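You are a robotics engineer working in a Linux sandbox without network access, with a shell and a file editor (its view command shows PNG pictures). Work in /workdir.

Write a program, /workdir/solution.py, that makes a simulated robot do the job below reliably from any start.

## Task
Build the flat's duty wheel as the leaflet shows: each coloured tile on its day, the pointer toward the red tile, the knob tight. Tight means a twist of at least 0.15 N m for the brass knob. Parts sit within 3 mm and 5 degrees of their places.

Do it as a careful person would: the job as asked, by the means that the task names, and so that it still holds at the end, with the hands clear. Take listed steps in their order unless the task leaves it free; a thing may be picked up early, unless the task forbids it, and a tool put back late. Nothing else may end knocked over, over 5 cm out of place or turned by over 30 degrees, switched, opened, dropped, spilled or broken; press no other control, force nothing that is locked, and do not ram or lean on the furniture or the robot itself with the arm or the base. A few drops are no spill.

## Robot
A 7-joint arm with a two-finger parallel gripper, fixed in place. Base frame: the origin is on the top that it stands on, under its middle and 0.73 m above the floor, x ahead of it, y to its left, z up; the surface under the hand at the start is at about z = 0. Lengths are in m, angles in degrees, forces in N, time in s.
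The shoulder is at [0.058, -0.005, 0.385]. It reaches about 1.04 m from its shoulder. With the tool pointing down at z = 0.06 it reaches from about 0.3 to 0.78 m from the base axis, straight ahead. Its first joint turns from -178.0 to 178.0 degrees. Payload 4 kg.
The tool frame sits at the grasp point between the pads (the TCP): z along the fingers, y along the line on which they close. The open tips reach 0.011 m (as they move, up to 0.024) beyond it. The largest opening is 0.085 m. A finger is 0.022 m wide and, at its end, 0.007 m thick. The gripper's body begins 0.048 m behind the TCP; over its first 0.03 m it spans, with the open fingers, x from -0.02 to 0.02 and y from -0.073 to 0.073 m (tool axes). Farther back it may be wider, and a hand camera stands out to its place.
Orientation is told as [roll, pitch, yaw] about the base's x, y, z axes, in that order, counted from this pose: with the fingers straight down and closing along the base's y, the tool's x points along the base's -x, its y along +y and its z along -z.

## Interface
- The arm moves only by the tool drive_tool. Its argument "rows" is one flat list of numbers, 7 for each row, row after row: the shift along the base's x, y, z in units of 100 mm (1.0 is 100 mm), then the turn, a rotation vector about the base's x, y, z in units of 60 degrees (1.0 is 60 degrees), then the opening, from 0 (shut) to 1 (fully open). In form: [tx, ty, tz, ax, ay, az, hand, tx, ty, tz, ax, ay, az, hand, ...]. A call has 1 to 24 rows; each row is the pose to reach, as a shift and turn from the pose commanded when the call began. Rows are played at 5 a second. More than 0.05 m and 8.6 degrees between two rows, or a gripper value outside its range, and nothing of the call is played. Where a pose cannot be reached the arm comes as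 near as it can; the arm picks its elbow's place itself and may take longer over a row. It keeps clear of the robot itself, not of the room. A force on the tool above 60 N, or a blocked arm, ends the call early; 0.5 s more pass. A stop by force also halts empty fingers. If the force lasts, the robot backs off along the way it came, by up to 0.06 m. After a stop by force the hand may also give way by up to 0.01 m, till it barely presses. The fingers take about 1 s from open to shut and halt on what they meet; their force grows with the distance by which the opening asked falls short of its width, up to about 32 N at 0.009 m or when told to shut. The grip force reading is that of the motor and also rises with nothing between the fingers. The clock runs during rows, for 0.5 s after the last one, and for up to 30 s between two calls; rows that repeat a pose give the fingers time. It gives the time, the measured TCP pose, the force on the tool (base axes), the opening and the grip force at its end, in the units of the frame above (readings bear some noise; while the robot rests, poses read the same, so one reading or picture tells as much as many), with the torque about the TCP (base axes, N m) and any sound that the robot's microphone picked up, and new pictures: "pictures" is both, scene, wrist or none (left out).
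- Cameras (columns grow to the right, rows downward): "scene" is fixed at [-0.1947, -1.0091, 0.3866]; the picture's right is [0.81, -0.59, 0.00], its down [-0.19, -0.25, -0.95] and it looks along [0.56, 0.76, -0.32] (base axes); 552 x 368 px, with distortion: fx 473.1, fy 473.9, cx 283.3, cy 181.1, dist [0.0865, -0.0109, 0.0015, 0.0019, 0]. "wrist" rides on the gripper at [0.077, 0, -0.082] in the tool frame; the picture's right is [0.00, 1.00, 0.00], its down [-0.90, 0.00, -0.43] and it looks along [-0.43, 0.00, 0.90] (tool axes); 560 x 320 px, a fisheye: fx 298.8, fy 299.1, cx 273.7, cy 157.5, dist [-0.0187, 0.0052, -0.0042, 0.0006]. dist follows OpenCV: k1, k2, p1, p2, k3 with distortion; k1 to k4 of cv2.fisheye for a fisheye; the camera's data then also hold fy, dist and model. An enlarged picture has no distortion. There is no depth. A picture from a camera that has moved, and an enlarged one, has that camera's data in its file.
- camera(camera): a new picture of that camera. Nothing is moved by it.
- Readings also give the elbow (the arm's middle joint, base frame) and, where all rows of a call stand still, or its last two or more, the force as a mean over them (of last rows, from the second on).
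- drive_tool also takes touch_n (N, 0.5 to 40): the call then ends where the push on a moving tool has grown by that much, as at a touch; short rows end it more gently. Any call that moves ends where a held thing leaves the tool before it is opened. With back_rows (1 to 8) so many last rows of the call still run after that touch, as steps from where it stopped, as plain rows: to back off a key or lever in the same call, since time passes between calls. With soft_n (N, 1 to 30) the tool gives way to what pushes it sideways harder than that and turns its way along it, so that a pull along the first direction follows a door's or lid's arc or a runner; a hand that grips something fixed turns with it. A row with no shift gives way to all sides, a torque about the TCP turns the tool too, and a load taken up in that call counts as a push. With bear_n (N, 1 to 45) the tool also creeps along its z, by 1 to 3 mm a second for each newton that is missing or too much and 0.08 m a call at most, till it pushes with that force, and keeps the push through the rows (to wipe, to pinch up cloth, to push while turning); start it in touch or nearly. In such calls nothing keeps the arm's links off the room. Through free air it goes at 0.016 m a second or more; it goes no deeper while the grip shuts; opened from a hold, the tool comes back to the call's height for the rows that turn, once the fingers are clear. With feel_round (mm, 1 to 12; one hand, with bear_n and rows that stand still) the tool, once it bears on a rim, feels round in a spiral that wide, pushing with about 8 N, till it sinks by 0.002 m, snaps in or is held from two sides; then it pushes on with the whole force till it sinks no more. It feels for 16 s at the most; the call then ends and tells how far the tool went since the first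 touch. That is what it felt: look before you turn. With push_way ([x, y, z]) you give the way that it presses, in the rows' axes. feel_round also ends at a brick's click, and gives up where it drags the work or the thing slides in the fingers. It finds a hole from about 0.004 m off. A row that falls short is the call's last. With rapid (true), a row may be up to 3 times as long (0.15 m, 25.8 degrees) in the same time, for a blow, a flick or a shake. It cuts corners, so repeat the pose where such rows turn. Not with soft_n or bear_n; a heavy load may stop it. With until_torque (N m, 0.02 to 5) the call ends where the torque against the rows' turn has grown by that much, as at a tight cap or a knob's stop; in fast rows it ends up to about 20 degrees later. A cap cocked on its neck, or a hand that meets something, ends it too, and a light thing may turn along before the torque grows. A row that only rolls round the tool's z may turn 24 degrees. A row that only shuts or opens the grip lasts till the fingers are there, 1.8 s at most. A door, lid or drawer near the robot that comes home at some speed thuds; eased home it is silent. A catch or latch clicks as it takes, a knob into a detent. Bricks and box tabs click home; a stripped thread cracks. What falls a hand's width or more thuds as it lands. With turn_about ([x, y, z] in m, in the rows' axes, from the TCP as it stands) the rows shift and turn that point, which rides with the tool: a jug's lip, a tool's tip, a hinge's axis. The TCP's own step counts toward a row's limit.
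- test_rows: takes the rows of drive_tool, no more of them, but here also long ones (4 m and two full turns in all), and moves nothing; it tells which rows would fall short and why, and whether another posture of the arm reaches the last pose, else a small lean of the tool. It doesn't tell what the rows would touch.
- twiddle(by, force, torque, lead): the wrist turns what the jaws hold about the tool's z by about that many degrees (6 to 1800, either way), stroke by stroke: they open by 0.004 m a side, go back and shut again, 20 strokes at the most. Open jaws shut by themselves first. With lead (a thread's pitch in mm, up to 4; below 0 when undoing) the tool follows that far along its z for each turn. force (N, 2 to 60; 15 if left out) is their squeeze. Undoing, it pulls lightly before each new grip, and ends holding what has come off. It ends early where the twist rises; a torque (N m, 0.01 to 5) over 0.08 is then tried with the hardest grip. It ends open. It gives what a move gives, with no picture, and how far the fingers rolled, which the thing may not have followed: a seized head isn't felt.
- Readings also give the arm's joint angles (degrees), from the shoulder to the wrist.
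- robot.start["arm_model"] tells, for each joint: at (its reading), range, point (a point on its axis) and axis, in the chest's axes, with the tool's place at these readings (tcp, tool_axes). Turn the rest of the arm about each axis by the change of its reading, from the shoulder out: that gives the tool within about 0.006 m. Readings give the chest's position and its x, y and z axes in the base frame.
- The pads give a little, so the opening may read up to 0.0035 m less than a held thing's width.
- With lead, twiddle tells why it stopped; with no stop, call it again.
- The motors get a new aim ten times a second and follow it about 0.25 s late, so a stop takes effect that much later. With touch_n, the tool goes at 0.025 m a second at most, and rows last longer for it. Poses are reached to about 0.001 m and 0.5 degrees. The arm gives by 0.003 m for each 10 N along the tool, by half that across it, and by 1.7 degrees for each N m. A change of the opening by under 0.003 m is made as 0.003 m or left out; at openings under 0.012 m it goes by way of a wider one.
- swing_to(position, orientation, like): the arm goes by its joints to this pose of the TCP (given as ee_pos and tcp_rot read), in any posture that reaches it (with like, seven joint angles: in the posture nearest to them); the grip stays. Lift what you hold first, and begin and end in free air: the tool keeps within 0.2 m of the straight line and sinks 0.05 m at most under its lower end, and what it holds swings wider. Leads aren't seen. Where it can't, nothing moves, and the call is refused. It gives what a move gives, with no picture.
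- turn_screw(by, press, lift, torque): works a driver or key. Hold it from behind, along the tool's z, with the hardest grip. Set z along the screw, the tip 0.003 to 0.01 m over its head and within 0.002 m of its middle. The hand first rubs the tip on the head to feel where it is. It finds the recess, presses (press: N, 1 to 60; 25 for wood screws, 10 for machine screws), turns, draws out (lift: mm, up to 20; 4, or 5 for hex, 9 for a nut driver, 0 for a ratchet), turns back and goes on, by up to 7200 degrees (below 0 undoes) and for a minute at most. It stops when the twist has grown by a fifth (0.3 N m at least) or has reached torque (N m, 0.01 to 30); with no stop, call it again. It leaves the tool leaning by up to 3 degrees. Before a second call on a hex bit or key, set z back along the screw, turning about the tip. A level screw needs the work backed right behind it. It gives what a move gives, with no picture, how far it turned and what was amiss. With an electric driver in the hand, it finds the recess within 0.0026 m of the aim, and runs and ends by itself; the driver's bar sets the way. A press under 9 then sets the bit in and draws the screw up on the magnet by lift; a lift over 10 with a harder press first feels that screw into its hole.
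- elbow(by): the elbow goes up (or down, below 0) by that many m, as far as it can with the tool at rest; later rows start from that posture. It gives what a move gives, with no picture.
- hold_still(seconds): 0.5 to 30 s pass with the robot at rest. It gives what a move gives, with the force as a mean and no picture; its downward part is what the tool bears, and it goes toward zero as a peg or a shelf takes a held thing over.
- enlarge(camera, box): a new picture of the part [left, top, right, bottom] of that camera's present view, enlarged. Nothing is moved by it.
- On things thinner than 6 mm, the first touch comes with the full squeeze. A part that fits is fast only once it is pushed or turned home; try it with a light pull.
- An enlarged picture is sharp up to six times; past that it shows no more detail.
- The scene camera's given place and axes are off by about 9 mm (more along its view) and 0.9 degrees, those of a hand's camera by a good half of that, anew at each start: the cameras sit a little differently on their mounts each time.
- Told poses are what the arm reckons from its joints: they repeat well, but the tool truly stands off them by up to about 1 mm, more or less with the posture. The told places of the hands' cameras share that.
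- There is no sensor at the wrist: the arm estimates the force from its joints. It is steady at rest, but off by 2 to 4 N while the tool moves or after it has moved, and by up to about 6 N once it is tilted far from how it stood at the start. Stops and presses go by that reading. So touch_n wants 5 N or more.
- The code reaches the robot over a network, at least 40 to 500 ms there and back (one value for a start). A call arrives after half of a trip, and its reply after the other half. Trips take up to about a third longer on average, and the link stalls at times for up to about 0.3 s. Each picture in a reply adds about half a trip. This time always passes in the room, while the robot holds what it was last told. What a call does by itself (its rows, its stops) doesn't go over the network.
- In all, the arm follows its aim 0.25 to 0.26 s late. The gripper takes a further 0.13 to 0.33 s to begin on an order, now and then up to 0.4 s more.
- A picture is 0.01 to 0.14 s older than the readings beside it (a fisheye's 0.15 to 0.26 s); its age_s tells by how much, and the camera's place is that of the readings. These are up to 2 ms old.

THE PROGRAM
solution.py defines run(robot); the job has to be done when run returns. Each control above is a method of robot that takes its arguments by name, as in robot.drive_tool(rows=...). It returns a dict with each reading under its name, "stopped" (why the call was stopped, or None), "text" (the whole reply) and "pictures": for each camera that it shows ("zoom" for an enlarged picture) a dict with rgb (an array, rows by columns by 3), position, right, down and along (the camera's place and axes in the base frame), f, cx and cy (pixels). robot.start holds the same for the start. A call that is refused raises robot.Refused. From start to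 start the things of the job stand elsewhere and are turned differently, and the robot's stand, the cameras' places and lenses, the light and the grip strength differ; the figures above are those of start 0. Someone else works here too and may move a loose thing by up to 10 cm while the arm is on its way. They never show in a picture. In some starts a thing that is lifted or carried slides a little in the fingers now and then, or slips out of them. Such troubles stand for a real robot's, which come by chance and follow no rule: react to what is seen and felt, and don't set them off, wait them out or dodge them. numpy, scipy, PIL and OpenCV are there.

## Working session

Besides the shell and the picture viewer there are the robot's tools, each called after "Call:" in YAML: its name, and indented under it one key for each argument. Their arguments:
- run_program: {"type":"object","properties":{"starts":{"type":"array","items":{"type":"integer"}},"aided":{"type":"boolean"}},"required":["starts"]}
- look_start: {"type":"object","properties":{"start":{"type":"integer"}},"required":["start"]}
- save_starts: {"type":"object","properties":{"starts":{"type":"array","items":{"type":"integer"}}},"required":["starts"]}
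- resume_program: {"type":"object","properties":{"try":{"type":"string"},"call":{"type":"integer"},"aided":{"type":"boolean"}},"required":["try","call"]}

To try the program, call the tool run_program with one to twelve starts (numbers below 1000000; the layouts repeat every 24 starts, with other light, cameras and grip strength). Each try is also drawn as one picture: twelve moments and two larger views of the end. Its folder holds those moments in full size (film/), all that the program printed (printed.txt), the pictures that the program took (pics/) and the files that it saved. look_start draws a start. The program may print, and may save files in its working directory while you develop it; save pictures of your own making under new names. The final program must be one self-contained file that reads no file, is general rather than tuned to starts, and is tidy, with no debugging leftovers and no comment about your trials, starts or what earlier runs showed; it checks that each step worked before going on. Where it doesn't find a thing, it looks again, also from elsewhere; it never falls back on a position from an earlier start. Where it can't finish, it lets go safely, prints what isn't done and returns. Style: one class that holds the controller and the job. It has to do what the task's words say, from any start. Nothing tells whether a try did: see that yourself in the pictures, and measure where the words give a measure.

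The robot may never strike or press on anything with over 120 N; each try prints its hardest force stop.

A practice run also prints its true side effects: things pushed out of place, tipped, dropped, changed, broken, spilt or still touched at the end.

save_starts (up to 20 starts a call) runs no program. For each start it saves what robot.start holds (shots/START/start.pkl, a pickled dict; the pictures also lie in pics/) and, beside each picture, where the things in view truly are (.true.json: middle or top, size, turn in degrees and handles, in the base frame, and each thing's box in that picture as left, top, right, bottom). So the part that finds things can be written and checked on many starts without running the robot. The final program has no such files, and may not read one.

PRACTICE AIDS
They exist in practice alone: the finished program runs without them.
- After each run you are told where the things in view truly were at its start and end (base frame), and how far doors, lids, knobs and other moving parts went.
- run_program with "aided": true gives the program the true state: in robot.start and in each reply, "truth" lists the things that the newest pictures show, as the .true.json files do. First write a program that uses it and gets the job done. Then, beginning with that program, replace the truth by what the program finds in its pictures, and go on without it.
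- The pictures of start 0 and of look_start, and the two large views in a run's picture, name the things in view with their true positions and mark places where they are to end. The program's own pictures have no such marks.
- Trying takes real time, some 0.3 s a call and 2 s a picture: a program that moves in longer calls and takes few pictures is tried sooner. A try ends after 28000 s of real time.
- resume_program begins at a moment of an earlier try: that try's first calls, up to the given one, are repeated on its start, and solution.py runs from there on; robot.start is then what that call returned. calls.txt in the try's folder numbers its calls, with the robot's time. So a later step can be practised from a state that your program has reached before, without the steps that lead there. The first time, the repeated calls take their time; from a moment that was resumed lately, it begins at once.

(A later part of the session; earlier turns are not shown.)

```bash
cd /workdir; cat p1.py
```

```text
"""Builds the duty wheel: seven tiles on their days, then collar, pointer and knob.

Things are found by fitting their edges to pictures of the wrist camera, whose mounting is
first calibrated on the wheel. Poses are 4 x 4 matrices in the base frame; m, degrees and N.
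"""
from functools import lru_cache
from itertools import product
from types import SimpleNamespace

import cv2
import numpy as np
from scipy.optimize import least_squares
from scipy.spatial.transform import Rotation

# ---------------------------------------------------------------- poses and solids


def shift(x=0.0, y=0.0, z=0.0):
    pose = np.eye(4)
    pose[:3, 3] = x, y, z
    return pose


def spin(x=0.0, y=0.0, z=0.0):
    """The turn by a rotation vector in degrees."""
    pose = np.eye(4)
    pose[:3, :3] = cv2.Rodrigues(np.radians(np.array([x, y, z], float)))[0]
    return pose


def nudge(step):
    """The pose of six numbers: a shift and a rotation vector."""
    return shift(*step[:3]) @ spin(*step[3:])


def inverse(pose):
    return np.linalg.inv(pose)


def place(pose, points):
    return np.asarray(points) @ pose[:3, :3].T + pose[:3, 3]


def rotation_vector(pose):
    return Rotation.from_matrix(pose[:3, :3]).as_rotvec(degrees=True)


def numbers(pose):
    return np.r_[pose[:3, 3], rotation_vector(pose)]


def apart(a, b):
    """The distance and the angle between two poses."""
    return np.linalg.norm(a[:3, 3] - b[:3, 3]), np.linalg.norm(rotation_vector(inverse(a) @ b))


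def close(a, b, distance, angle):
    return bool(np.all(np.less(apart(a, b), (distance, angle))))


def wrap(angle):
    return (angle + 180) % 360 - 180


def bearing(vector):
    return np.degrees(np.arctan2(vector[1], vector[0]))


def slant(pose):
    """The angle between a pose's z and straight up."""
    return np.degrees(np.arccos(np.clip(pose[2, 2], -1, 1)))


def tipped(angle, toward):
    """The turn that tips straight up by an angle toward a bearing."""
    return spin(z=toward) @ spin(y=angle) @ spin(z=-toward)


def turned(pose, turn):
    """A pose turned on the spot about the base's axes."""
    result = pose.copy()
    result[:3, :3] = turn[:3, :3] @ pose[:3, :3]
    return result


def level(pose):
    """A pose tipped upright by the shortest way."""
    return turned(pose, tipped(-slant(pose), bearing(pose[:2, 2])))


def arc(radius, count, first=0.0, last=None, centre=(0.0, 0.0)):
    angles = np.radians(np.linspace(first, 360 if last is None else last, count, endpoint=last is not None))
    return np.c_[np.cos(angles), np.sin(angles)] * radius + centre


def prism(outline, low, high):
    """A convex solid over an anticlockwise outline: the points p with normals @ p <= limits."""
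    outline = np.array(outline, float)
    sides = np.roll(outline, -1, 0) - outline
    outward = np.c_[sides[:, 1], -sides[:, 0]] / np.linalg.norm(sides, axis=1)[:, None]
    normals = np.vstack([np.c_[outward, np.zeros(len(sides))], [[0, 0, 1], [0, 0, -1]]])
    limits = np.r_[(outward * outline).sum(1), high, -low]
    return SimpleNamespace(outline=outline, low=low, high=high, normals=normals, limits=limits)


def block(xs, ys, zs):
    (x0, x1), (y0, y1) = sorted(xs), sorted(ys)
    return prism([(x0, y0), (x1, y0), (x1, y1), (x0, y1)], min(zs), max(zs))


def trace(line, z, spacing, closed=True):
    """Evenly spread points along a level polygon, each with its direction: rows of six."""
    line = np.vstack([line, line[:1]]) if closed else np.array(line)
    steps = np.diff(line, axis=0)
    lengths = np.linalg.norm(steps, axis=1)
    ends = np.cumsum(lengths)
    count = max(8, int(ends[-1] / spacing))
    along = (np.arange(count) + 0.5) * ends[-1] / count
    side = np.searchsorted(ends, along)
    ways = steps[side] / lengths[side, None]
    points = line[side + 1] - ways * (ends[side] - along)[:, None]
    return np.c_[points, np.full(count, z), ways, np.zeros(count)]


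def shell(solid, spacing):
    """Points all over a solid's sides."""
    ring = np.vstack([trace(solid.outline, 0, spacing)[:, :2], solid.outline])
    heights = np.linspace(solid.low, solid.high, int((solid.high - solid.low) / spacing) + 2)
    return np.vstack([np.c_[ring, np.full(len(ring), z)] for z in heights])


def gap(points, pose, solid):
    """How far the nearest of some points stays out of a solid (below 0: inside it)."""
    return (place(inverse(pose), points) @ solid.normals.T - solid.limits).max(1).min()


def hidden(points, eye, pose, solid):
    """Which points a solid hides from an eye."""
    back = inverse(pose)
    points = place(back, points)
    rays = place(back, eye) - points
    rays /= np.linalg.norm(rays, axis=1)[:, None]
    room, rate = solid.limits - points @ solid.normals.T, rays @ solid.normals.T
    reach = room / np.where(abs(rate) < 1e-9, 1e-9, rate)
    enters = np.where(rate <= -1e-9, reach, 0).max(1).clip(0)
    leaves = np.where(rate > -1e-9, reach, np.inf).min(1)
    return leaves - enters > 0.001


def shape(solids, holes=(), spacing=0.003, **facts):
    """A thing of stacked prisms with holes right through; the last prism is its top."""
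    top = solids[-1]
    lines = [trace(s.outline, z, spacing) for s in solids for z in (s.low, s.high)]
    lines += [trace(hole, z, spacing / 2) for hole in holes for z in (0.0, top.high)]
    ring = trace(top.outline, top.high, 0.005)[:, :3]
    middle = np.r_[(top.outline.max(0) + top.outline.min(0)) / 2, top.high / 2]
    centre = ring.mean(0)
    return SimpleNamespace(solids=solids, edges=np.vstack(lines), spacing=spacing, height=top.high, middle=middle,
                           radius=np.linalg.norm(ring - middle, axis=1).max(),
                           face=np.vstack([centre + (ring - centre) * part for part in (0.5, 0.85)]), **facts)


# ---------------------------------------------------------------- the kit

# A part's origin is under the place where it is gripped, and the jaws close along its y; band is
# how low the fingertips go on it and where the middle of their hold is; doubt is the least tilt
# that one picture of it tells for sure.
# A tile's y points away from the stud; the pointer's x is its tip; the wheel's x is Monday.
TILE_RADIUS, POINTER_HOLE = 0.070, -0.006
TILE = shape([prism(np.vstack([[(-0.0202, -0.026), (0.0202, -0.026)],
                               arc(0.096, 9, 64.85, 115.15, (0, -TILE_RADIUS))]), 0, 0.015)],
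             [arc(0.0036, 16, centre=(x, -0.004)) for x in (-0.018, 0.018)],
             width=0.052, band=(0.003, 0.009), doubt=2.5, round=False)
COLLAR = shape([prism(arc(0.020, 36), 0, 0.018)], [arc(0.0065, 24)],
               width=0.040, band=(0.003, 0.012), doubt=2.5, round=True)
POINTER = shape([prism([(-0.0294, -0.0138), (0.0215, -0.0138), (0.0513, 0), (0.0215, 0.0138), (-0.0294, 0.0138)],
                       0, 0.010)], [arc(0.00475, 20, centre=(POINTER_HOLE, 0))],
                width=0.028, band=(0.002, 0.007), doubt=6.5, round=False)
KNOB = shape([prism(arc(0.011, 24), 0, 0.012), prism(arc(0.0156, 36), 0.012, 0.0247)], spacing=0.002,
             width=0.032, band=(0.009, 0.019), doubt=5, round=True)

WHEEL_RADIUS, WHEEL_HEIGHT, MAT_HEIGHT, PIN_HEIGHT, STUD_HEIGHT = 0.120, 0.018, 0.008, 0.0125, 0.039
DISC = prism(arc(WHEEL_RADIUS, 96), -WHEEL_HEIGHT, 0)
HANGER = prism([(0.118, -0.0195), (0.140, -0.017), (0.147, -0.010), (0.147, 0.010), (0.140, 0.017), (0.118, 0.0195)],
               -WHEEL_HEIGHT, -0.004)
STUD, PIN = prism(arc(0.004, 8), 0, STUD_HEIGHT), prism(arc(0.003, 6), -PIN_HEIGHT, 0)
MAT = block((-0.165, 0.165), (-0.42, 0.42), (-1, -WHEEL_HEIGHT))
LEAFLET = prism([(0, 0), (0.2, 0), (0.132, 0.265)], -0.21, 0.21)

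# The leaflet's steps in their order: the tiles go clockwise from Monday, which is at the hanger.
COLOURS = ("red", "blue", "white", "green", "orange", "purple", "yellow")
HUES = dict(red=3, orange=22, yellow=53, green=115, blue=219, purple=285)
SHAPES = {**{colour: TILE for colour in COLOURS}, "collar": COLLAR, "pointer": POINTER, "knob": KNOB}
SEATS = {**{colour: spin(z=-day * 360 / 7) @ shift(x=TILE_RADIUS) @ spin(z=-90) for day, colour in enumerate(COLOURS)},
         "collar": shift(), "pointer": shift(-POINTER_HOLE, 0, COLLAR.height),
         "knob": shift(z=COLLAR.height + POINTER.height)}
PINS = {colour: place(SEATS[colour], [(x, -0.004, PIN_HEIGHT) for x in (-0.018, 0.018)]) for colour in COLOURS}


def wheel_shape(tiles=()):
    """The wheel's edges while these tiles are on it."""
    lines = [trace(DISC.outline, z, 0.006) for z in (DISC.low, DISC.high)]
    lines += [trace(HANGER.outline, HANGER.high, 0.004, closed=False), trace(arc(0.003, 16), STUD_HEIGHT, 0.001)]
    for colour in COLOURS:
        if colour in tiles:
            top = TILE.edges[TILE.edges[:, 2] > 0][::3]
            lines.append(np.c_[place(SEATS[colour], top[:, :3]), top[:, 3:] @ SEATS[colour][:3, :3].T])
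        else:
            lines += [trace(arc(0.0017, 16, centre=pin[:2]), PIN_HEIGHT, 0.002) for pin in PINS[colour]]
    return SimpleNamespace(solids=[DISC], edges=np.vstack(lines), spacing=0.006, height=0.0, middle=np.zeros(3),
                           radius=0.15)


# ---------------------------------------------------------------- pictures


def make_view(picture, mount):
    """A picture with its camera; mount is how the camera truly stands off its told pose."""
    told = shift(*picture["position"])
    told[:3, :3] = Rotation.from_matrix(np.c_[picture["right"], picture["down"], picture["along"]]).as_matrix()
    return SimpleNamespace(rgb=np.asarray(picture["rgb"], np.float32), told=told, pose=told @ mount, blockers=[],
                           focal=np.array([picture["f"], picture.get("fy", picture["f"])]),
                           centre=np.array([picture["cx"], picture["cy"]]),
                           fisheye=picture["dist"] if picture.get("model") == "fisheye" else None)


def project(view, points):
    seen = place(inverse(view.pose), points)
    if view.fisheye is None:
        return seen[..., :2] / np.maximum(seen[..., 2:], 1e-3) * view.focal + view.centre
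    off = np.maximum(np.linalg.norm(seen[..., :2], axis=-1, keepdims=True), 1e-9)
    angle = np.arctan2(off, seen[..., 2:])
    bent = angle * np.polyval([*view.fisheye[::-1], 1], np.minimum(angle, 1.3) ** 2)
    return seen[..., :2] / off * bent * view.focal + view.centre


def rays(view, pixels):
    """The directions, in the base frame, of pixels of a view without distortion."""
    flat = (pixels - view.centre) / view.focal
    return np.concatenate([flat, np.ones(flat.shape[:-1] + (1,))], -1) @ view.pose[:3, :3].T


def at_height(view, pixel, z):
    eye, ray = view.pose[:3, 3], rays(view, np.asarray(pixel, float))
    return eye + ray * (z - eye[2]) / ray[2]


def within(view, pixels, border=2):
    return ((pixels >= border) & (pixels < np.array(view.rgb.shape[1::-1]) - 1 - border)).all(-1)


def sample(image, pixels):
    grid = np.asarray(pixels, np.float32).reshape(-1, pixels.shape[-2], 2)
    values = cv2.remap(image, grid, None, cv2.INTER_LINEAR, borderMode=cv2.BORDER_REPLICATE)
    return values.reshape(pixels.shape[:-1] + image.shape[2:])


def reframe(view, target, half, scale, overhead=False):
    """The square round a point at so many m a pixel: seen straight on, or as a plan at its height."""
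    eye = view.pose[:3, 3]
    way = target - eye
    off = np.degrees(np.arctan2(np.hypot(way[0], way[1]), -way[2]))
    pose = shift(*eye) @ tipped(0 if overhead else -off, bearing(way)) @ spin(x=180)
    depth = way @ pose[:3, 2]
    size = 2 * int(half / scale) + 1
    new = SimpleNamespace(pose=pose, focal=np.full(2, depth / scale), centre=np.zeros(2), fisheye=None,
                          blockers=view.blockers)
    new.centre = size // 2 - project(new, target)
    pixels = project(view, eye + rays(new, np.dstack(np.meshgrid(np.arange(size), np.arange(size)))))
    shrink = view.focal[0] * scale / np.linalg.norm(way)
    new.rgb = sample(cv2.GaussianBlur(view.rgb, (0, 0), max(0.3, 0.4 * shrink)), pixels)
    new.known = cv2.erode(within(view, pixels).astype(np.float32), np.ones((3, 3)))
    return new


def contrasts(view):
    """For each pixel the tensor (xx, xy, yy) of how fast brightness and colour change there."""
    if not hasattr(view, "tensor"):
        tones = np.log(cv2.GaussianBlur(view.rgb, (0, 0), 0.8) + 12)
        tones = cv2.transform(tones, np.array([[0.33, 0.33, 0.33], [1.5, -1.5, 0], [0.75, 0.75, -1.5]]))
        gx, gy = (cv2.Sobel(tones, cv2.CV_32F, dx, 1 - dx, scale=1 / 8) for dx in (1, 0))
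        view.tensor = np.dstack([(gx * gx).sum(2), (gx * gy).sum(2), (gy * gy).sum(2)])
    return view.tensor


def saturated(contrast):
    return contrast ** 2 / (contrast ** 2 + 0.025 ** 2)


def edge_field(view, blur):
    """For each pixel of a reframed view its edge: the normal at twice its angle, as long as it is clear."""
    xx, xy, yy = np.moveaxis(contrasts(view), 2, 0)
    strength = np.sqrt(np.hypot(xx - yy, 2 * xy))
    crest = strength / (cv2.dilate(strength, np.ones((3, 3))) + 1e-6)
    field = np.dstack([xx - yy, 2 * xy]) * (view.known * saturated(strength) * crest ** 2 / (xx + yy + 1e-9))[..., None]
    return cv2.GaussianBlur(field, (0, 0), blur)


def visible_edges(view, thing, pose, outline=True):
    """The edge points of a thing that a view shows: in its frame, as pixels, and their normals."""
    eye = view.pose[:3, 3]
    own_eye = place(inverse(pose), eye)
    edges = [thing.edges]
    for solid in thing.solids if outline else ():
        facing = (solid.normals @ own_eye > solid.limits)[:-2]
        edges += [[[*corner, z, 0, 0, 1]] for corner in solid.outline[facing != np.roll(facing, 1)]
                  for z in np.arange(solid.low + 0.002, solid.high - 0.001, thing.spacing)]
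    edges = np.vstack(edges)
    points = place(pose, edges[:, :3])
    pixels = project(view, points)
    ways = project(view, points + edges[:, 3:] @ pose[:3, :3].T * 1e-4) - pixels
    lengths = np.linalg.norm(ways, axis=1)
    shown = within(view, pixels) & (lengths > 0.25 * lengths.max())
    for where, solid in [(pose, solid) for solid in thing.solids] + view.blockers:
        shown[shown] = ~hidden(points[shown], eye, where, solid)
    return edges[shown, :3], pixels[shown], ways[shown, ::-1] * [1, -1] / lengths[shown, None]


def match(field, pixels, normals):
    """How well edge points match an edge field at each shift, and the shift of the first score."""
    corner = pixels.min(0).astype(int)
    cells = np.round(pixels - corner).astype(int)
    template = np.zeros((*(cells.max(0)[::-1] + 1), 2), np.float32)
    doubled = np.c_[normals[:, 0] ** 2 - normals[:, 1] ** 2, 2 * normals[:, 0] * normals[:, 1]]
    np.add.at(template, (cells[:, 1], cells[:, 0]), doubled / len(cells))
    return cv2.matchTemplate(field, template, cv2.TM_CCORR), -corner


def nearby_edges(view, pixels, normals, reach):
    """Along each normal, the offsets and the clearness of the picture's four best edges."""
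    steps = np.arange(-np.ceil(reach) - 1, np.ceil(reach) + 1.1, 0.5)
    line = pixels[:, None] + steps[:, None] * normals[:, None]
    sideways = normals[:, None, ::-1] * [1.5, -1.5]
    xx, xy, yy = np.moveaxis(sum(sample(contrasts(view), line + k * sideways) for k in (-1, 0, 1)) / 3, 2, 0)
    nx, ny = normals[:, :1], normals[:, 1:]
    across = xx * nx * nx + 2 * xy * nx * ny + yy * ny * ny
    profile = np.sqrt(np.maximum(across - 2 * (xx + yy - across), 0))
    before, here, after = profile[:, :-4], profile[:, 2:-2], profile[:, 4:]
    peaks = np.where((here > profile[:, 1:-3]) & (here >= profile[:, 3:-1]), here, 0)
    offsets = steps[2:-2] + np.clip((after - before) / (2 * (2 * here - before - after) + 1e-9), -0.5, 0.5)
    best = np.argsort(-peaks, 1)[:, :4]
    peaks = np.take_along_axis(peaks, best, 1)
    return np.take_along_axis(offsets, best, 1), saturated(peaks) * np.sqrt(peaks / (peaks[:, :1] + 1e-9))


def refine(view, thing, pose, freedom, reach=0.002):
    """Draws a pose onto the picture's edges; gives the share of its edges found there, and the pose.

    freedom: how far it may go along and about the thing's own axes, as six standard deviations.
    """
    start, freedom = pose, np.array(freedom, float)
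    per_metre = view.focal[0] / np.linalg.norm(place(pose, thing.middle) - view.pose[:3, 3])
    finest = max(0.9, 0.0003 * per_metre)
    probes = np.array([1e-4, 1e-4, 1e-4, 0.1, 0.1, 0.1])
    score = 0.0
    for spread in np.geomspace(max(reach * per_metre, finest), finest, 4):
        points, pixels, normals = visible_edges(view, thing, pose)
        if len(points) < 20:
            return 0.0, pose
        offsets, clearness = nearby_edges(view, pixels, normals, 2.5 * spread)

        def moved(trial):
            return ((project(view, place(trial, points)) - pixels) * normals).sum(1)

        slopes = np.array([moved(pose @ nudge(probe)) for probe in np.diag(probes)]).T / probes * freedom
        for _ in range(5):
            errors = offsets - moved(pose)[:, None]
            likeness = clearness * np.exp(-0.5 * (errors / spread) ** 2)
            weights = likeness / (likeness.sum(1, keepdims=True) + 0.15) / spread ** 2
            gone = numbers(inverse(start) @ pose) / freedom
            step = np.linalg.solve(slopes.T * weights.sum(1) @ slopes + np.eye(6),
                                   slopes.T @ (weights * errors).sum(1) - gone)
            pose = pose @ nudge(step * freedom)
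        score = likeness.max(1).mean()
    return score, pose


def locate(view, thing, guesses, reach, freedom, tries=4, colour=None):
    """The best fit of a thing near some guessed poses, which are first slid over the picture.

    colour: a part's name; they are then slid only to where the picture has its colour.
    """
    def merit(score, pose):
        return score - 0.004 * min(25, slant(inverse(guesses[0]) @ pose))

    scale = thing.radius / (50 if reach < 0.05 else 22)
    patch = reframe(view, place(guesses[0], thing.middle), 1.3 * thing.radius + reach, scale)
    field, slid = edge_field(patch, 1.0), []
    allowed = np.hypot(*np.indices(field.shape[:2]) - len(field) // 2) * scale <= reach
    if colour:
        allowed &= cv2.GaussianBlur(np.float32(has_colour(colour, patch.rgb)), (0, 0), 6) > 0.35
    for guess in guesses:
        _, pixels, normals = visible_edges(patch, thing, guess)
        if len(pixels) >= 20:
            scores, first = match(field, pixels, normals)
            middle = place(guess, thing.middle)
            first = first + project(patch, middle)
            scores *= np.roll(allowed, -np.round(first).astype(int), (1, 0))[:scores.shape[0], :scores.shape[1]]
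            _, score, _, best = cv2.minMaxLoc(scores)
            if score > 0:
                slid.append((score, shift(*at_height(patch, first + best, middle[2]) - middle) @ guess))
    slid.sort(key=lambda fit: -merit(*fit))
    return max((refine(view, thing, pose, freedom, 2 * scale) for _, pose in slid[:tries]),
               key=lambda fit: merit(*fit), default=(0.0, guesses[0]))


def scan(view, thing, centre, half, scale, yaws, count):
    """The poses, best first, at which the outline of an upright thing at the centre's height may be seen."""
    top = np.r_[centre[:2], centre[2] + thing.height]
    plan = reframe(view, top, half, scale, overhead=True)
    field = edge_field(plan, 0.8)
    edges = thing.edges[abs(thing.edges[:, 2] - thing.height) < 1e-6]
    best, best_yaw = np.zeros((2, *field.shape[:2]), np.float32)
    for yaw in yaws:
        pose = shift(*centre) @ spin(z=yaw)
        ways = edges[:, 3:] @ pose[:3, :3].T
        scores, first = match(field, project(plan, place(pose, edges[:, :3])), ways[:, 1::-1])
        column, row = first + len(field) // 2
        window = np.s_[row:row + scores.shape[0], column:column + scores.shape[1]]
        best_yaw[window][scores > best[window]] = yaw
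        best[window] = np.maximum(best[window], scores)
    found = []
    for _ in range(count):
        _, score, _, pixel = cv2.minMaxLoc(best)
        spot = at_height(plan, pixel, top[2])
        found.append((score, shift(spot[0], spot[1], centre[2]) @ spin(z=best_yaw[pixel[::-1]])))
        cv2.circle(best, pixel, int(0.6 * thing.radius / scale), 0, -1)
    return found


def has_colour(name, rgb):
    """Which pixels have the colour of a part."""
    hue, saturation, value = np.moveaxis(cv2.cvtColor(np.float32(rgb / 255), cv2.COLOR_RGB2HSV), 2, 0)
    if name == "collar":
        return (8 < hue) & (hue < 32) & (saturation > 0.12)
    if name == "knob":
        return (15 < hue) & (hue < 60) & (saturation > 0.45)
    if name == "pointer":
        return (saturation < 0.35) & (value < 0.65)
    # The lamps give white a warm tint.
    white = abs(saturation * np.exp(1j * np.radians(hue - 38)) - 0.07) < 0.165
    if name == "white":
        return white
    return ~white & (abs(wrap(hue - HUES[name])) <= np.min([abs(wrap(hue - other)) for other in HUES.values()], 0))


def name_of(view, thing, pose):
    """The name of a part of this shape and of the colour seen there, or None if the kit has none."""
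    points = thing.face if slant(pose) < 45 else (thing.face + thing.middle) / 2
    rgb = np.median(sample(view.rgb, project(view, place(pose, points))), 0)[None, None]
    return next((name for name in SHAPES if SHAPES[name] is thing and has_colour(name, rgb).all()), None)


def find_leaflet(view, guess):
    """How clearly, and at which pose near a guess, the border of the leaflet's white sheet is seen."""
    paper = cv2.GaussianBlur(view.rgb.min(2), (0, 0), 1)
    slope = LEAFLET.outline[2] / np.linalg.norm(LEAFLET.outline[2])

    def border(inset):
        spots = [(inset, across) for across in np.linspace(-0.2, 0.2, 15)]
        spots += [(up, side * (LEAFLET.high - inset)) for up in np.linspace(0.01, 0.2, 8) for side in (1, -1)]
        return np.array([(up * slope[0], across, up * slope[1]) for up, across in spots])

    steps = np.arange(-0.25, 0.25, 0.008)
    grid, fits = np.array(list(product(steps, steps, [0])))[:, None], []
    for yaw in range(-40, 41, 2):
        pose = guess @ spin(z=yaw)
        inner, outer = (sample(paper, project(view, place(pose, border(inset)) + grid)) for inset in (0.008, -0.008))
        scores = np.tanh((inner - outer) / 60).mean(1)
        fits.append((scores.max(), shift(*grid[scores.argmax(), 0]) @ pose @ spin(x=90)))
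    return max(fits, key=lambda fit: fit[0])
```

```bash
cd /workdir; sed -n 1,340p p2.py
```

```text
# ---------------------------------------------------------------- the arm

# The hand's frame sits at the TCP, with z up the hand and x toward the camera.
SHOULDER, WRIST, WIDEST = np.array([0.06, 0.0, 0.385]), np.array([0, 0, 0.3095]), 0.085
PEDESTAL = [block((-0.2, 0.125), (-0.125, 0.215), (0.075, 0.11)), prism(arc(0.12, 24), 0, 0.012),
            prism(arc(0.085, 16), 0, 0.075), prism(arc(0.055, 12, centre=SHOULDER[:2]), 0.11, 0.45)]
TABLE = block((-2, 2), (-2, 2), (-1, 0))
HAND_BODY = np.vstack([shell(solid, 0.012) for solid in (
    block((-0.02, 0.02), (-0.073, 0.073), (0.048, 0.11)), block((-0.06, 0.105), (-0.035, 0.035), (0.08, 0.14)),
    block((0, 0.085), (-0.052, 0.052), (0.14, 0.2)), prism(arc(0.047, 12), 0.09, 0.36))])


def fingertip(opening):
    """How far the fingers reach beyond the TCP."""
    return np.sqrt(0.0571 ** 2 - (opening / 2 - 0.0049) ** 2) - 0.032


def fingers(opening):
    tip, inner = -fingertip(opening), opening / 2
    pieces = (0.011, 0.0075, 0, 0.038), (0.0135, 0.016, 0.012, 0.038), (0.0195, 0.028, 0.038, 0.07)
    return [block((-half, half), (side * inner, side * (inner + thick)), (tip + low, tip + high))
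            for side in (1, -1) for half, thick, low, high in pieces]


@lru_cache
def hand_points(opening):
    return np.vstack([HAND_BODY] + [shell(solid, 0.004 if solid.low < 0 else 0.01) for solid in fingers(opening)])


def azimuth(point):
    return bearing(point[:2] - SHOULDER[:2])


def twist(hand):
    """How far the camera is turned away from the arm's outward direction: about the last joint's angle."""
    return wrap(bearing(level(hand)[:, 0]) - azimuth(hand[:3, 3]))


def in_reach(hand):
    wrist = place(hand, WRIST) - SHOULDER
    return np.hypot(wrist[0], wrist[1]) > 0.25 and np.linalg.norm(wrist) < 0.71 and slant(hand) < 62


def route(start, goal, last_joint, stride):
    """The poses of a way that sweeps round the shoulder and leaves the wrist unwound."""
    def coordinates(hand):
        way = azimuth(hand[:3, 3])
        lean = rotation_vector(tipped(slant(hand), bearing(hand[:2, 2]) - way))
        return np.r_[np.linalg.norm(hand[:2, 3] - SHOULDER[:2]), hand[2, 3], way, lean[:2], twist(hand)]

    def pose(radius, z, way, roll, pitch, turn):
        return shift(*SHOULDER[:2]) @ spin(z=way) @ shift(radius, 0, z) @ spin(roll, pitch) @ spin(z=turn)

    first, last = coordinates(start), coordinates(goal)
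    first[5] = last_joint + wrap(first[5] - last_joint)
    if abs(wrap(last[5] - first[5])) < 15:
        last[5] = first[5] + wrap(last[5] - first[5])
    probes = [pose(*values) for values in np.linspace(first, last, 11)]
    steps = np.array([apart(a, b) for a, b in zip(probes, probes[1:])]) / (stride, min(7.5, 400 * stride))
    return [pose(*values) for values in np.linspace(first, last, int(10 * steps.max()) + 2)[1:]]


def clear(points, hands, obstacles):
    """Whether points that ride with the hand keep their margin from all obstacles at these poses."""
    for hand in hands:
        cloud = place(hand, points)
        for pose, solid, margin in obstacles:
            low = cloud[cloud[:, 2] < solid_top(pose, solid) + margin]
            if len(low) and gap(low, pose, solid) < margin:
                return False
    return True


def solid_top(pose, solid):
    return (solid.outline @ pose[2, :2]).max() + max(solid.low * pose[2, 2], solid.high * pose[2, 2]) + pose[2, 3]


# ---------------------------------------------------------------- the job

ORDER = (*COLOURS, "collar", "pointer", "knob")
HOVER, TRAVEL_HEIGHT, STICK_HEIGHT = 0.075, 0.11, 0.01
THREAD_PITCH, THREAD_LENGTH, TIGHT = 0.00125, 0.0075, 0.25

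# How far a fit may go along and about a thing's own axes.
LYING = (0.005, 0.005, 0.005, 5, 5, 5)
HELD = (0.004, 0.001, 0.003, 2, 5, 1)
UNTILTED = (0.004, 0.004, 0.002, 0.1, 0.1, 3)
SEATED = (0.0005, 0.0005, 0.003, 0.3, 0.3, 3)
STANDING = (0.005, 0.005, 0.0005, 0.15, 0.15, 3)

# Where a part that catches on its pins or on the stud is tried, from where they were seen.
ASIDES = [(0, 0), *arc(0.001, 6)[[0, 3, 1, 4, 2, 5]], *arc(0.0019, 9)]

# Where to look for parts, from the wheel's middle: toward Monday and to its left.
SPOTS = ((-0.03, 0), (0, 0.27), (0, -0.27), (-0.17, 0.02), (-0.12, -0.36), (-0.1, 0.25), (0.12, 0.42), (0.12, -0.4),
         (-0.25, -0.15), (0.2, 0.15), (0.2, -0.15))


class WheelBuilder:
    def __init__(self, robot):
        self.robot = robot
        self.note(robot.start)
        self.jaws = WIDEST
        self.lens = make_view(robot.start["pictures"]["wrist"], np.eye(4))
        self.camera = inverse(self.hand) @ self.lens.told
        self.mount = np.eye(4)
        self.wheel = self.mat = self.leaflet = self.sticks = None
        self.loose = {}  # the poses of the parts that lie about
        self.seated = []  # the parts that are on the wheel
        self.held = self.grip = self.origin = None  # the part in the hand, its pose there, and where it lay
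        self.missed = []  # the poses of the hand at grasps that came to nothing

    # ------------------------------------------------------------ moving

    def note(self, reading, aim=None):
        """Takes in a reading. The arm lands a little off each time, so its aim is only drawn toward it."""
        self.reading = reading
        self.hand = shift(*reading["ee_pos"])
        self.hand[:3, :3] = Rotation.from_euler("xyz", reading["tcp_rot"], degrees=True).as_matrix() * [-1, -1, 1]
        self.aim = self.hand if aim is None else aim @ nudge(0.3 * numbers(inverse(aim) @ self.hand))

    def route_to(self, goal, stride, start=None):
        return route(self.aim if start is None else start, goal, self.reading["joint angles"][6], stride)

    def play(self, poses, **options):
        """Drives through poses; tells whether the hand got to the last one unhindered."""
        for first in range(0, len(poses), 22):
            batch = poses[first:first + 22]
            rows = [[*(pose - self.aim)[:3, 3] / 0.1, *rotation_vector(pose @ inverse(self.aim)) / 60,
                     self.jaws / WIDEST] for pose in batch]
            self.note(self.robot.drive_tool(rows=np.ravel(rows).tolist(), **options), batch[-1])
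            if self.reading["stopped"] or not close(self.hand, batch[-1], 0.008, 4):
                self.note(self.reading)
                return False
        return True

    def move(self, goal, stride=0.02, **options):
        return self.play(self.route_to(goal, stride) + [goal], **options)

    def riders(self):
        """Points of the hand and of what it holds, in the hand's frame."""
        if not self.held:
            return hand_points(self.jaws)
        thing = SHAPES[self.held]
        return np.vstack([hand_points(thing.width), place(self.grip, thing.edges[:, :3])])

    def skimming(self, hand):
        """A pose of the hand, raised or lowered till it and its part just clear whatever may be under them."""
        cloud = place(hand, self.riders())
        hub = 0.07 if "pointer" in self.seated else 0.015
        stud, tiles = self.wheel[2, 3] + np.array([STUD_HEIGHT, TILE.height])
        ground = MAT_HEIGHT + (KNOB.height if self.loose else STICK_HEIGHT)
        tops = np.interp(np.linalg.norm(cloud[:, :2] - self.wheel[:2, 3], axis=1),
                         [hub, hub + 0.025, 0.135, 0.175], [stud, tiles, tiles, ground])
        return shift(z=(tops - cloud[:, 2]).max() + 0.007) @ hand

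    def travel(self, goal):
        """Goes to a pose over the top of the parts, and higher where the leaflet or the pedestal is in the way."""
        if abs(wrap(self.reading["joint angles"][6] - twist(self.hand))) > 35:
            self.note(self.robot.elbow(by=0.3), self.aim)  # a raised elbow leaves the wrist its full range
        points, start = self.riders(), self.aim
        for margin, extra in product((0.012, 0.003), (0, 0.04, 0.1, 0.2)):
            if self.held:
                way = [shift(z=extra) @ self.skimming(pose) for pose in [start] + self.route_to(goal, 0.02)]
            else:
                high = max(TRAVEL_HEIGHT, min(start[2, 3], goal[2, 3])) + extra
                way = [end @ shift(z=max(0.0, high - end[2, 3]) / end[2, 2]) for end in (start, goal)]
            corners = [start, *way, goal]
            poses = [pose for a, b in zip(corners, corners[1:]) if not close(a, b, 0.002, 0.5)
                     for pose in self.route_to(b, 0.03 if self.held else 0.044, a)]
            if clear(points, poses, self.furniture(margin)):
                return self.play(poses + [goal])
        return False

    def set_jaws(self, opening):
        self.jaws = min(opening, WIDEST)
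        self.play([self.aim] * 2)

    def back_off(self, distance=HOVER):
        self.move(self.aim @ shift(z=distance))

    def holding(self):
        return abs(self.reading["opening"] - SHAPES[self.held].width) < 0.004

    # ------------------------------------------------------------ what is where

    def furniture(self, margin):
        things = [(np.eye(4), solid, margin) for solid in PEDESTAL]
        return things + ([] if self.leaflet is None else [(self.leaflet, LEAFLET, margin)])

    def parts(self, without=None):
        """The solids of the parts, wherever they are, with their poses."""
        poses = {**self.loose, **{name: self.wheel @ SEATS[name] for name in self.seated}}
        if self.held:
            poses[self.held] = self.hand @ self.grip
        return [(pose, solid) for name, pose in poses.items() if name != without for solid in SHAPES[name].solids]

    def obstacles(self, without, margin=0.01):
        things = self.parts(without) + [(self.wheel, solid) for solid in (DISC, HANGER, STUD)]
        things += [(self.wheel @ shift(*pin), PIN) for pins in PINS.values() for pin in pins]
        ground = [(np.eye(4), TABLE, 0.001), (self.mat, MAT, 0.001)]
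        return [(pose, solid, 0.002) for pose, solid in things] + ground + self.furniture(margin)

    # ------------------------------------------------------------ looking

    def look(self, target=None, radius=1.0):
        """A picture of the wrist camera: the whole one, or the part round a point enlarged."""
        if target is None:
            picture = self.robot.camera(camera="wrist")["pictures"]["wrist"]
        else:
            self.lens.pose = self.hand @ self.camera @ self.mount
            size = np.array(self.lens.rgb.shape[1::-1])
            half = int(np.clip(radius * self.lens.focal[0] / np.linalg.norm(target - self.lens.pose[:3, 3]),
                               size.min() / 7, size.min() / 2))
            middle = np.clip(project(self.lens, target), half, size - half).astype(int)
            picture = self.robot.enlarge(camera="wrist", box=[*(middle - half).tolist(), *(middle + half).tolist()])
            picture = picture["pictures"]["zoom"]
        view = make_view(picture, self.mount)
        view.fixed = [(self.hand, solid) for solid in fingers(self.reading["opening"])]
        view.blockers = view.fixed = view.fixed + [thing[:2] for thing in self.furniture(0)]
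        return view

    def look_from(self, target, distance, turn=0, off=8, roll=0):
        """Aims the camera at a point from so far, turned from outward, and as near as it can to off from plumb."""
        for angle in sorted(range(-25, 56, 3), key=lambda angle: abs(angle - off)):
            camera = (shift(*target) @ spin(z=azimuth(target) + turn) @ spin(y=angle) @ spin(x=roll)
                      @ shift(z=distance) @ spin(z=-90) @ spin(x=180))
            hand = camera @ inverse(self.camera)
            if in_reach(hand):
                self.jaws = WIDEST
                return self.travel(hand)
        return False

    def fit_wheel(self, view, yaws, reach, freedom=STANDING):
        view.blockers = view.fixed + self.parts()
        return locate(view, wheel_shape(self.seated), [self.wheel @ spin(z=yaw) for yaw in yaws], reach, freedom, 7)

    def fit_part(self, view, name, guesses, reach, freedom, **options):
        view.blockers = view.fixed + self.parts(without=name)
        return locate(view, SHAPES[name], guesses, reach, freedom, **options)

    def find_wheel(self):
        """Looks for the wheel from high up, then for its Monday from near."""
        height = MAT_HEIGHT + WHEEL_HEIGHT
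        first = azimuth((self.hand if self.wheel is None else self.wheel)[:3, 3])
        for turn in (0, 40, -40, 80, -80, 20, -20):
            spot = place(shift(*SHOULDER[:2]) @ spin(z=wrap(first + turn)), [0.42, 0, height])
            if not self.look_from(spot, 0.48):
                continue
            score, pose = scan(self.look(), wheel_shape(), spot, 0.6, 0.004, [0], 1)[0]
            if score > 0.35 and self.look_from(pose[:3, 3], 0.3, off=15):
                self.wheel = pose
                score, pose = self.fit_wheel(self.look(pose[:3, 3]), np.arange(0, 360, 1.5), 0.03,
                                             STANDING if self.mat is not None else (0.01, 0.01, 0.01, 1, 1, 3))
                if score > 0.55:
                    self.wheel = level(pose)
                    return
        raise RuntimeError("the wheel was not found")

    def calibrate(self):
        """Works out the camera's mounting and the wheel's pose from views all round; tells whether they agree."""
        marks, sights = wheel_shape().edges[::4, :3], []
        for turn, off, roll in ((-110, 10, 0), (-110, 40, 0), (0, 25, 18), (0, 25, -18), (110, 25, 0)):
            if self.look_from(self.wheel[:3, 3], 0.27, turn, off, roll):
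                view = self.look(self.wheel[:3, 3], 0.15)
                score, pose = self.fit_wheel(view, (0, -1.5, 1.5), 0.035, (0.01, 0.01, 0.01, 1, 1, 3))
                if score > 0.5:
                    sights.append((view, project(view, place(pose, marks))))
        if len(sights) < 5:
            return False
        start = shift(*self.wheel[:2, 3], MAT_HEIGHT + WHEEL_HEIGHT) @ spin(z=bearing(self.wheel[:, 0]))
        spread = np.array([0.008] * 3 + [0.7] * 3 + [0.05, 0.05, 0.0007, 0.1, 0.1, 5])

        def misses(values):
            for view, _ in sights:
                view.pose = view.told @ nudge(values[:6])
            return np.ravel([project(view, place(start @ nudge(values[6:]), marks)) - pixels for view, pixels in sights])

        fit = least_squares(lambda scaled: np.r_[misses(scaled * spread) * 2 / np.sqrt(len(marks)), scaled], np.zeros(12))
        values = fit.x * spread
        if np.sqrt(np.mean(misses(values) ** 2)) > 1.5:
            return False
        self.mount, self.wheel = nudge(values[:6]), start @ nudge(values[6:])
        return True

    def find_surroundings(self):
        """The mat lies under the wheel, and the leaflet stands behind Monday."""
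        self.mat = self.wheel
        guess = self.wheel @ shift(0.2, 0, -self.wheel[2, 3])
        for aside in (0, 0.12, -0.12):
            target = place(self.wheel, [0.12, aside, 0])
            if self.look_from(target, 0.48, wrap(bearing(self.wheel[:, 0]) - azimuth(target)), off=0):
                score, pose = find_leaflet(self.look(), guess)
                if score > 0.55:
                    self.leaflet = pose
                    return
        raise RuntimeError("the leaflet was not found")

    def survey(self, spot, turn=0):
        """Looks round a spot from above and notes where the parts there lie."""
        if not self.look_from(spot, 0.48, turn):
            return
        view, found = self.look(spot), {}
        wanted = [name for name in ORDER if name not in self.seated]
        for thing, height, scale, least in ((TILE, MAT_HEIGHT, 0.0015, 0.62), (COLLAR, 0.005, 0.001, 0.5),
                                            (POINTER, 0.016, 0.0012, 0.6), (KNOB, MAT_HEIGHT, 0.001, 0.6)):
            if not any(SHAPES[name] is thing for name in wanted):
                continue
            yaws = [0] if thing.round else range(0, 360, 6)
            for _, pose in scan(view, thing, np.r_[spot[:2], height], 0.3, scale, yaws, 10):
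                score, pose = refine(view, thing, pose, LYING, 0.003)
                name = name_of(view, thing, pose)
                if name in wanted and score > max(least, found.get(name, [0])[0]) and self.in_sight(view, thing, pose):
                    found[name] = score, level(pose)
        self.loose.update({name: pose for name, (score, pose) in found.items() if score > 0.7 or name not in self.loose})

    def hunt(self, name, spot, turn=0):
        """Looks closely round a spot for a part, however it has come to lie; tells whether it is there."""
        thing, spot = SHAPES[name], np.r_[spot[:2], 0.02]
        if not self.look_from(spot, 0.32, turn):
            return False
        view = self.look(spot, 0.17)
        tilts = [(0, 0), *product([15], range(0, 360, 60)), *product([30], range(0, 360, 45))]
        if thing.round:
            tilts += [*product([90], range(0, 360, 10))] + [(180, 0)] * (thing is KNOB)
        guesses = [shift(*spot[:2], height) @ tipped(*tilt) @ spin(z=yaw) @ shift(*-thing.middle)
                   for height, tilt, yaw in product((0.02, 0.045), tilts, [0] if thing.round else range(0, 360, 8))]
        score, pose = self.fit_part(view, name, guesses, 0.125, LYING, tries=16, colour=name)
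        if score < 0.55 or name_of(view, thing, pose) != name:
            return False
        self.loose[name] = pose
        return True

    def in_sight(self, view, thing, pose):
        points = place(pose, thing.face)
        shown = within(view, project(view, points))
        for where, solid in view.fixed + [(self.wheel, HANGER)]:
            shown &= ~hidden(points, view.pose[:3, 3], where, solid)
```

```bash
cd /workdir; sed -n 341,660p p2.py
```

```text
        return shown.mean() > 0.7

    def spots(self):
        return [place(self.mat, [*spot, -WHEEL_HEIGHT]) for spot in SPOTS]

    def follow_wheel(self, view, reach):
        """Notes where a picture shows the wheel now; tells whether it is near where it was."""
        score, pose = self.fit_wheel(view, (0,) if reach < 0.005 else (0, -2, 2, -4, 4), reach)
        if score > 0.5:
            self.wheel = shift(*pose[:2, 3], self.wheel[2, 3]) @ spin(z=bearing(pose[:, 0]))
        return score > 0.5

    # ------------------------------------------------------------ taking parts

    def seat(self, name, grip):
        """A part's seat on the wheel; a round part is turned there to suit the arm."""
        seats = [SEATS[name] @ spin(z=yaw) for yaw in (range(0, 360, 10) if SHAPES[name].round else [0])]
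        hands = [self.wheel @ seat @ inverse(grip) for seat in seats]
        return seats[np.argmin([abs(twist(hand)) + 1000 * (not in_reach(hand)) for hand in hands])]

    def grasps(self, name, pose):
        """The grasps of a part that are within reach, easiest first: the hand's pose, and the part's in it."""
        thing, fallen, options = SHAPES[name], slant(pose) > 45, []
        low, middle = thing.band
        yaws, rolls = (0, 180), (0, -5, 5, -10, 10)
        if thing.round:
            first = bearing(pose[2]) if 45 < slant(pose) < 135 else -bearing(pose[:, 0])
            yaws, rolls = first + np.arange(0, 360, 15), (0,)
        pitches, lifts = (range(-160, 161, 4), (0, -0.2)) if fallen else (range(-40, 41, 4), (0, 0.2))
        for yaw, pitch, roll, lift in product(yaws, pitches, rolls, lifts):
            corner = 0.011 * np.sin(np.radians(abs(pitch))) + thing.width / 2 * np.sin(np.radians(abs(roll)))
            depth = 0.003 if fallen else (middle - low - corner) / np.cos(np.radians(pitch))
            onto = shift(z=middle + lift * thing.height) @ spin(z=yaw) @ spin(y=pitch) @ spin(x=roll)
            hand = pose @ onto @ shift(z=fingertip(thing.width) - depth)
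            if depth < lift * thing.height or not (in_reach(hand) and in_reach(hand @ shift(z=HOVER))):
                continue
            grip, twists = inverse(hand) @ pose @ spin(z=yaw if thing.round else 0), [twist(hand)]
            if not thing.round:
                seated = self.wheel @ SEATS[name] @ inverse(grip)
                twists += [twist(seated) if in_reach(seated) else 1000]
            cost = abs(pitch) / 8 + abs(roll) / 3 + 10 * abs(lift) + slant(hand) / 30
            cost += sum(abs(angle) / 120 + max(0, abs(angle) - 150) / 15 for angle in twists)
            cost += apart(hand, self.hand)[1] / 60 * (apart(hand, self.hand)[0] < 1.3 * HOVER)
            options.append((cost + sum(2 for other in self.missed if close(hand, other, 0.004, 6)), hand, grip))
        return sorted(options, key=lambda option: option[0])

    def plan_grasp(self, name, pose):
        """The easiest grasp that touches nothing else: the hand's pose, the part's pose in it, the opening."""
        options = [(cost + extra, hand, grip, SHAPES[name].width + room, margin)
                   for cost, hand, grip in self.grasps(name, pose)
                   for extra, room, margin in ((0, 0.016, 0.01), (1.5, 0.008, 0.01), (5, 0.008, 0.004))]
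        obstacles = {margin: self.obstacles(name, margin) for margin in (0.01, 0.004)}
        for _, hand, grip, opening, margin in sorted(options, key=lambda option: option[0]):
            hands = [hand @ shift(z=back) for back in (0, 0.015, 0.04, HOVER)] + [shift(z=0.03) @ hand]
            if clear(hand_points(opening), hands, obstacles[margin]):
                return hand, grip, opening
        return None

    def slide_clear(self, name):
        """Slides a part away from what hems it in, with the shut fingertips on its face."""
        thing, pose, obstacles = SHAPES[name], self.loose[name], self.obstacles(name, 0.004)
        face = place(pose, np.r_[thing.middle[:2], thing.height])
        rim = place(pose, thing.edges[thing.edges[:, 2] > 0, :3])
        things = [(where, solid) for where, solid, _ in obstacles if solid is not TABLE and solid is not MAT]
        steps = sorted(np.c_[arc(0.04, 12), np.zeros(12)],
                       key=lambda step: -min(gap(rim + step, *other) for other in things))
        for step, lean, yaw in product(steps[:5], (0, 15, 30), (0, 90, -90)):
            hand = shift(*face) @ tipped(lean, bearing(step)) @ spin(z=azimuth(face) + yaw) @ shift(z=fingertip(0))
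            hands = [hand @ shift(z=HOVER), hand, shift(*step) @ hand]
            if all(map(in_reach, hands)) and clear(hand_points(0), hands, obstacles):
                break
        else:
            raise RuntimeError(f"there is no room for the fingers at the {name}")
        if self.travel(hands[0]):
            self.set_jaws(0)
            self.move(hand @ shift(z=0.012), 0.012)
            self.move(hand @ shift(z=-0.008), 0.002, touch_n=5)
            self.move(shift(*step) @ self.aim, 0.004, bear_n=7)
            self.back_off()
            self.hunt(name, face + step)

    def close_in(self, name):
        """Hovers over a part till the picture and the planned grasp agree; None if it isn't there."""
        thing, grasp = SHAPES[name], self.plan_grasp(name, self.loose[name])
        for _ in range(6):
            pose, self.jaws = self.loose[name], WIDEST
            middle = place(pose, thing.middle)
            if not (self.travel(grasp[0] @ shift(z=HOVER)) if grasp else self.look_from(middle, 0.22, off=25)):
                return None
            view = self.look(middle, thing.radius + 0.022)
            guesses = [pose] + [turned(pose, tipped(*tilt)) for tilt in product((12, 24), range(0, 360, 45))]
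            score, pose = self.fit_part(view, name, guesses, 0.015, LYING)
            if score < 0.55 or name_of(view, thing, pose) != name:
                return None
            self.loose[name] = refine(view, thing, level(pose), UNTILTED)[1] if slant(pose) < thing.doubt else pose
            grasp = self.plan_grasp(name, self.loose[name])
            if grasp is None:
                self.slide_clear(name)
                grasp = self.plan_grasp(name, self.loose[name])
            elif close(self.aim, grasp[0] @ shift(z=HOVER), 0.01, 6):
                return grasp
        return None

    def approach(self, name):
        """Finds a part, wherever it is now, and hovers over it; gives the grasp."""
        grasp = name in self.loose and self.close_in(name)
        if grasp:
            return grasp
        last = self.loose.get(name, self.wheel)[:3, 3]
        spots = [last] + sorted(self.spots(), key=lambda spot: np.linalg.norm(spot - last))
        for turn, spot in product((0, 70), spots):
            self.loose.pop(name, None)
            if spot is not last:
                self.survey(spot, turn)
            grasp = self.hunt(name, self.loose[name][:3, 3] if name in self.loose else spot, turn) and self.close_in(name)
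            if grasp:
                return grasp
        raise RuntimeError(f"the {name} was not found")

    def take(self, name):
        """Grips a part and lifts it; tells whether the hand holds it."""
        hand, grip, self.jaws = self.approach(name)
        if not (self.move(hand @ shift(z=0.03), 0.012) and self.move(hand, 0.005, touch_n=8)):
            self.missed.append(hand)
            self.back_off()
            return False
        self.set_jaws(SHAPES[name].width - 0.012)
        self.held, self.grip, self.origin = name, grip, self.loose.pop(name)
        if not self.holding():
            self.missed.append(hand)
        elif not self.move(self.skimming(self.aim), 0.005, touch_n=8) and self.holding():
            self.missed.append(hand)  # it is caught on something
            self.move(hand, 0.005, touch_n=8)
            self.let_go()
            return False
        return self.keeps_hold()

    def keeps_hold(self):
        """Whether the part is still in the hand; if not, it is looked for below."""
        if self.holding():
            return True
        name = self.held
        self.let_go()
        self.hunt(name, self.loose[name][:3, 3])
        return False

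    def let_go(self):
        """Opens a little and backs away from the part."""
        pose = self.hand @ self.grip
        self.set_jaws(max(self.reading["opening"], SHAPES[self.held].width) + 0.008)
        self.loose[self.held], self.held = pose, None
        self.back_off()

    def check_grip(self, view):
        """Notes how a picture shows the part to sit in the fingers; tells whether it is seen there."""
        thing, known = SHAPES[self.held], self.hand @ self.grip
        pivot = self.hand @ shift(z=-0.015)
        guesses = [pivot @ spin(y=pitch) @ inverse(pivot) @ known for pitch in (0, -8, 8, -18, 18)]
        score, pose = self.fit_part(view, self.held, guesses, 0.01, HELD)
        if score < 0.45:
            return False
        if slant(inverse(known) @ pose) < thing.doubt:
            pose = refine(view, thing, shift(*(pose - known)[:3, 3]) @ known, UNTILTED)[1]
        self.grip = inverse(self.hand) @ pose
        return True

    def set_aside(self, room=0.19):
        """Sets the held part down on the mat, so far from the stud: upright if the hand can lean that far."""
        thing, centre = SHAPES[self.held], self.wheel[:3, 3]
        taken = [pose[:3, 3] for pose in (*self.loose.values(), self.sticks) if pose is not None]
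        spots = [place(self.mat, [x, y, -WHEEL_HEIGHT])
                 for x, y in product(np.arange(-0.1, 0.11, 0.025), np.arange(-0.36, 0.37, 0.03))]
        spots = [spot for spot in spots if 0.32 < np.linalg.norm((spot - SHOULDER)[:2]) < 0.6
                 and np.linalg.norm(spot - centre) > room and all(np.linalg.norm(spot - other) > 0.11 for other in taken)]
        spots = sorted(spots, key=lambda spot: np.linalg.norm(spot - self.hand[:3, 3]))[:12]
        sides = [shift(z=thing.width / 2) @ spin(y=turn) @ shift(*-thing.middle) for turn in (90, -90) if thing.round]
        hands = []
        for rest, spot in product([np.eye(4)] + sides, spots):
            # With the jaws closing toward the arm, and a top that points away from the wheel, it is easy to take again.
            poses = [shift(*spot) @ spin(z=azimuth(spot) + yaw) @ rest for yaw in (90, -90, 60, -60, 120, -120, 0)]
            hands += [pose @ inverse(self.grip) for pose in poses if pose[:2, 2] @ (spot - centre)[:2] >= 0]
        points, obstacles = hand_points(thing.width + 0.008), self.obstacles(self.held)
        hand = next((hand for hand in hands if in_reach(hand) and abs(twist(hand)) < 150
                     and clear(points, [hand, hand @ shift(z=HOVER)], obstacles)), self.origin @ inverse(self.grip))
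        self.travel(self.skimming(hand))
        if self.keeps_hold():
            self.move(shift(z=-0.012) @ hand, 0.003, touch_n=6)
            self.let_go()

    # ------------------------------------------------------------ fitting parts

    def over_seat(self, seat, height):
        """The hand's pose that holds its part so far over a seat; the knob is held plumb, to be turned."""
        goal = self.wheel @ shift(z=height) @ seat
        hand = goal @ inverse(self.grip)
        if self.held == "knob":
            hand = shift(*(goal - level(hand) @ self.grip)[:3, 3]) @ level(hand)
        return hand

    def is_cocked(self):
        """Whether the held part sits too crooked in the fingers to be fitted so."""
        return slant(self.grip) > (3 if self.held == "knob" else 30)

    def height_over(self, seat):
        return (inverse(self.wheel @ seat) @ self.hand @ self.grip)[2, 3]

    def line_up(self, seat, height):
        """Brings the held part so far over its seat; tells whether picture and aim agree there."""
        self.travel(self.over_seat(seat, height))
        for _ in range(5):
            if not self.keeps_hold():
                return False
            view = self.look(place(self.hand, [0, 0, -0.02]))
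            if not (self.check_grip(view) and self.follow_wheel(view, 0.02)) or self.is_cocked():
                return False
            if close(self.aim, self.over_seat(seat, height), 0.0015, 1.5):
                return True
            self.move(self.over_seat(seat, height), 0.012)
        return False

    def push_home(self):
        """Lowers the held part onto its seat; where it catches, it is raised and tried a little aside."""
        seat = self.seat(self.held, self.grip)
        entry = (PIN_HEIGHT if self.held in COLOURS else STUD_HEIGHT) - seat[2, 3]
        home = THREAD_LENGTH if self.held == "knob" else 0.0
        for _ in range(2):
            if not self.line_up(seat, entry + 0.007):
                return False
            height, centre, asides = entry + 0.002, np.zeros(2), list(ASIDES)
            while asides:
                aside = centre + asides.pop(0)
                self.move(shift(*aside) @ self.over_seat(seat, height + 0.002))
                self.move(shift(*aside) @ self.over_seat(seat, home - 0.006), 0.002, touch_n=6)
                if not self.keeps_hold():
                    return False
                before, height = height, self.height_over(seat)
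                if height < home + min(0.004, (entry - home) / 2):
                    self.wheel = shift(z=(height - home) / 2 if self.held in COLOURS else 0) @ self.wheel
                    return True
                if height < before - 0.004:
                    centre, asides = aside, list(ASIDES[1:])
            self.move(self.over_seat(seat, entry + 0.007), 0.005)
        return False

    def sits_right(self, name):
        """Whether a new picture shows a part down on its seat and turned as it should be."""
        thing = SHAPES[name]
        view = self.look(place(self.wheel @ SEATS[name], thing.middle))
        self.follow_wheel(view, 0.008)
        seat = self.wheel @ SEATS[name]
        score, pose = self.fit_part(view, name, [seat], 0.004, SEATED)
        sight = place(seat, thing.middle) - view.pose[:3, 3]
        off = place(pose, thing.middle) - place(seat, thing.middle)
        across = np.linalg.norm(np.cross(off, sight)) / np.linalg.norm(sight)
        return (score > 0.5 and across < 0.0022 and np.linalg.norm(off) < 0.007
                and (thing.round or abs(bearing((inverse(seat) @ pose)[:, 0])) < 3))

    def tighten(self):
        """Screws the knob down; tells whether the twist rose, which it may only do at the thread's end."""
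        turn = 0.0
        for _ in range(6):
            self.note(self.robot.twiddle(by=720, force=15, torque=TIGHT, lead=1000 * THREAD_PITCH))
            self.jaws = self.reading["opening"]
            turn += self.reading["fingers rolled"]
            if "torque asked" in (self.reading["stopped"] or ""):
                if turn / 360 * THREAD_PITCH > 0.7 * THREAD_LENGTH:
                    return True
                self.let_go()
                raise RuntimeError("the knob jammed before it was down")
        return False

    def fit(self, name):
        """Puts one part on the wheel."""
        self.missed = []
        for _ in range(12):
            if not self.take(name):
                continue
            if not self.is_cocked() and self.push_home():
                fast = name != "knob" or self.tighten()
                self.let_go()
                if fast and (self.sits_right(name) or name == "knob"):
                    del self.loose[name]
                    self.seated.append(name)
                    return
            elif self.held and self.is_cocked():
                self.set_aside()
            elif self.held:
                self.set_aside(room=0.27)  # the wheel may not be where it was
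                self.find_wheel()
        raise RuntimeError(f"the {name} would not go on")

    def build(self):
        self.move(shift(z=max(0.0, 0.36 - self.aim[2, 3])) @ self.aim, 0.04)
        for _ in range(3):
            self.find_wheel()
            if self.calibrate():
                break
        else:
            raise RuntimeError("the views of the wheel do not agree")
        self.find_surroundings()
        for spot in self.spots()[:5]:
            if len(self.loose) < len(ORDER):
                self.survey(spot)
        self.sticks = self.loose.get("pointer")
        for name in ORDER:
            self.fit(name)
        self.sits_right("pointer")

    def run(self):
        try:
            self.build()
        except (RuntimeError, self.robot.Refused) as trouble:
            if self.held:
                self.set_aside()
            print(f"Not finished: {trouble}. Still to do:", ", ".join(name for name in ORDER if name not in self.seated))
        self.move(shift(z=max(0.0, 0.22 - self.aim[2, 3])) @ self.aim, 0.04)


def run(robot):
    WheelBuilder(robot).run()
```

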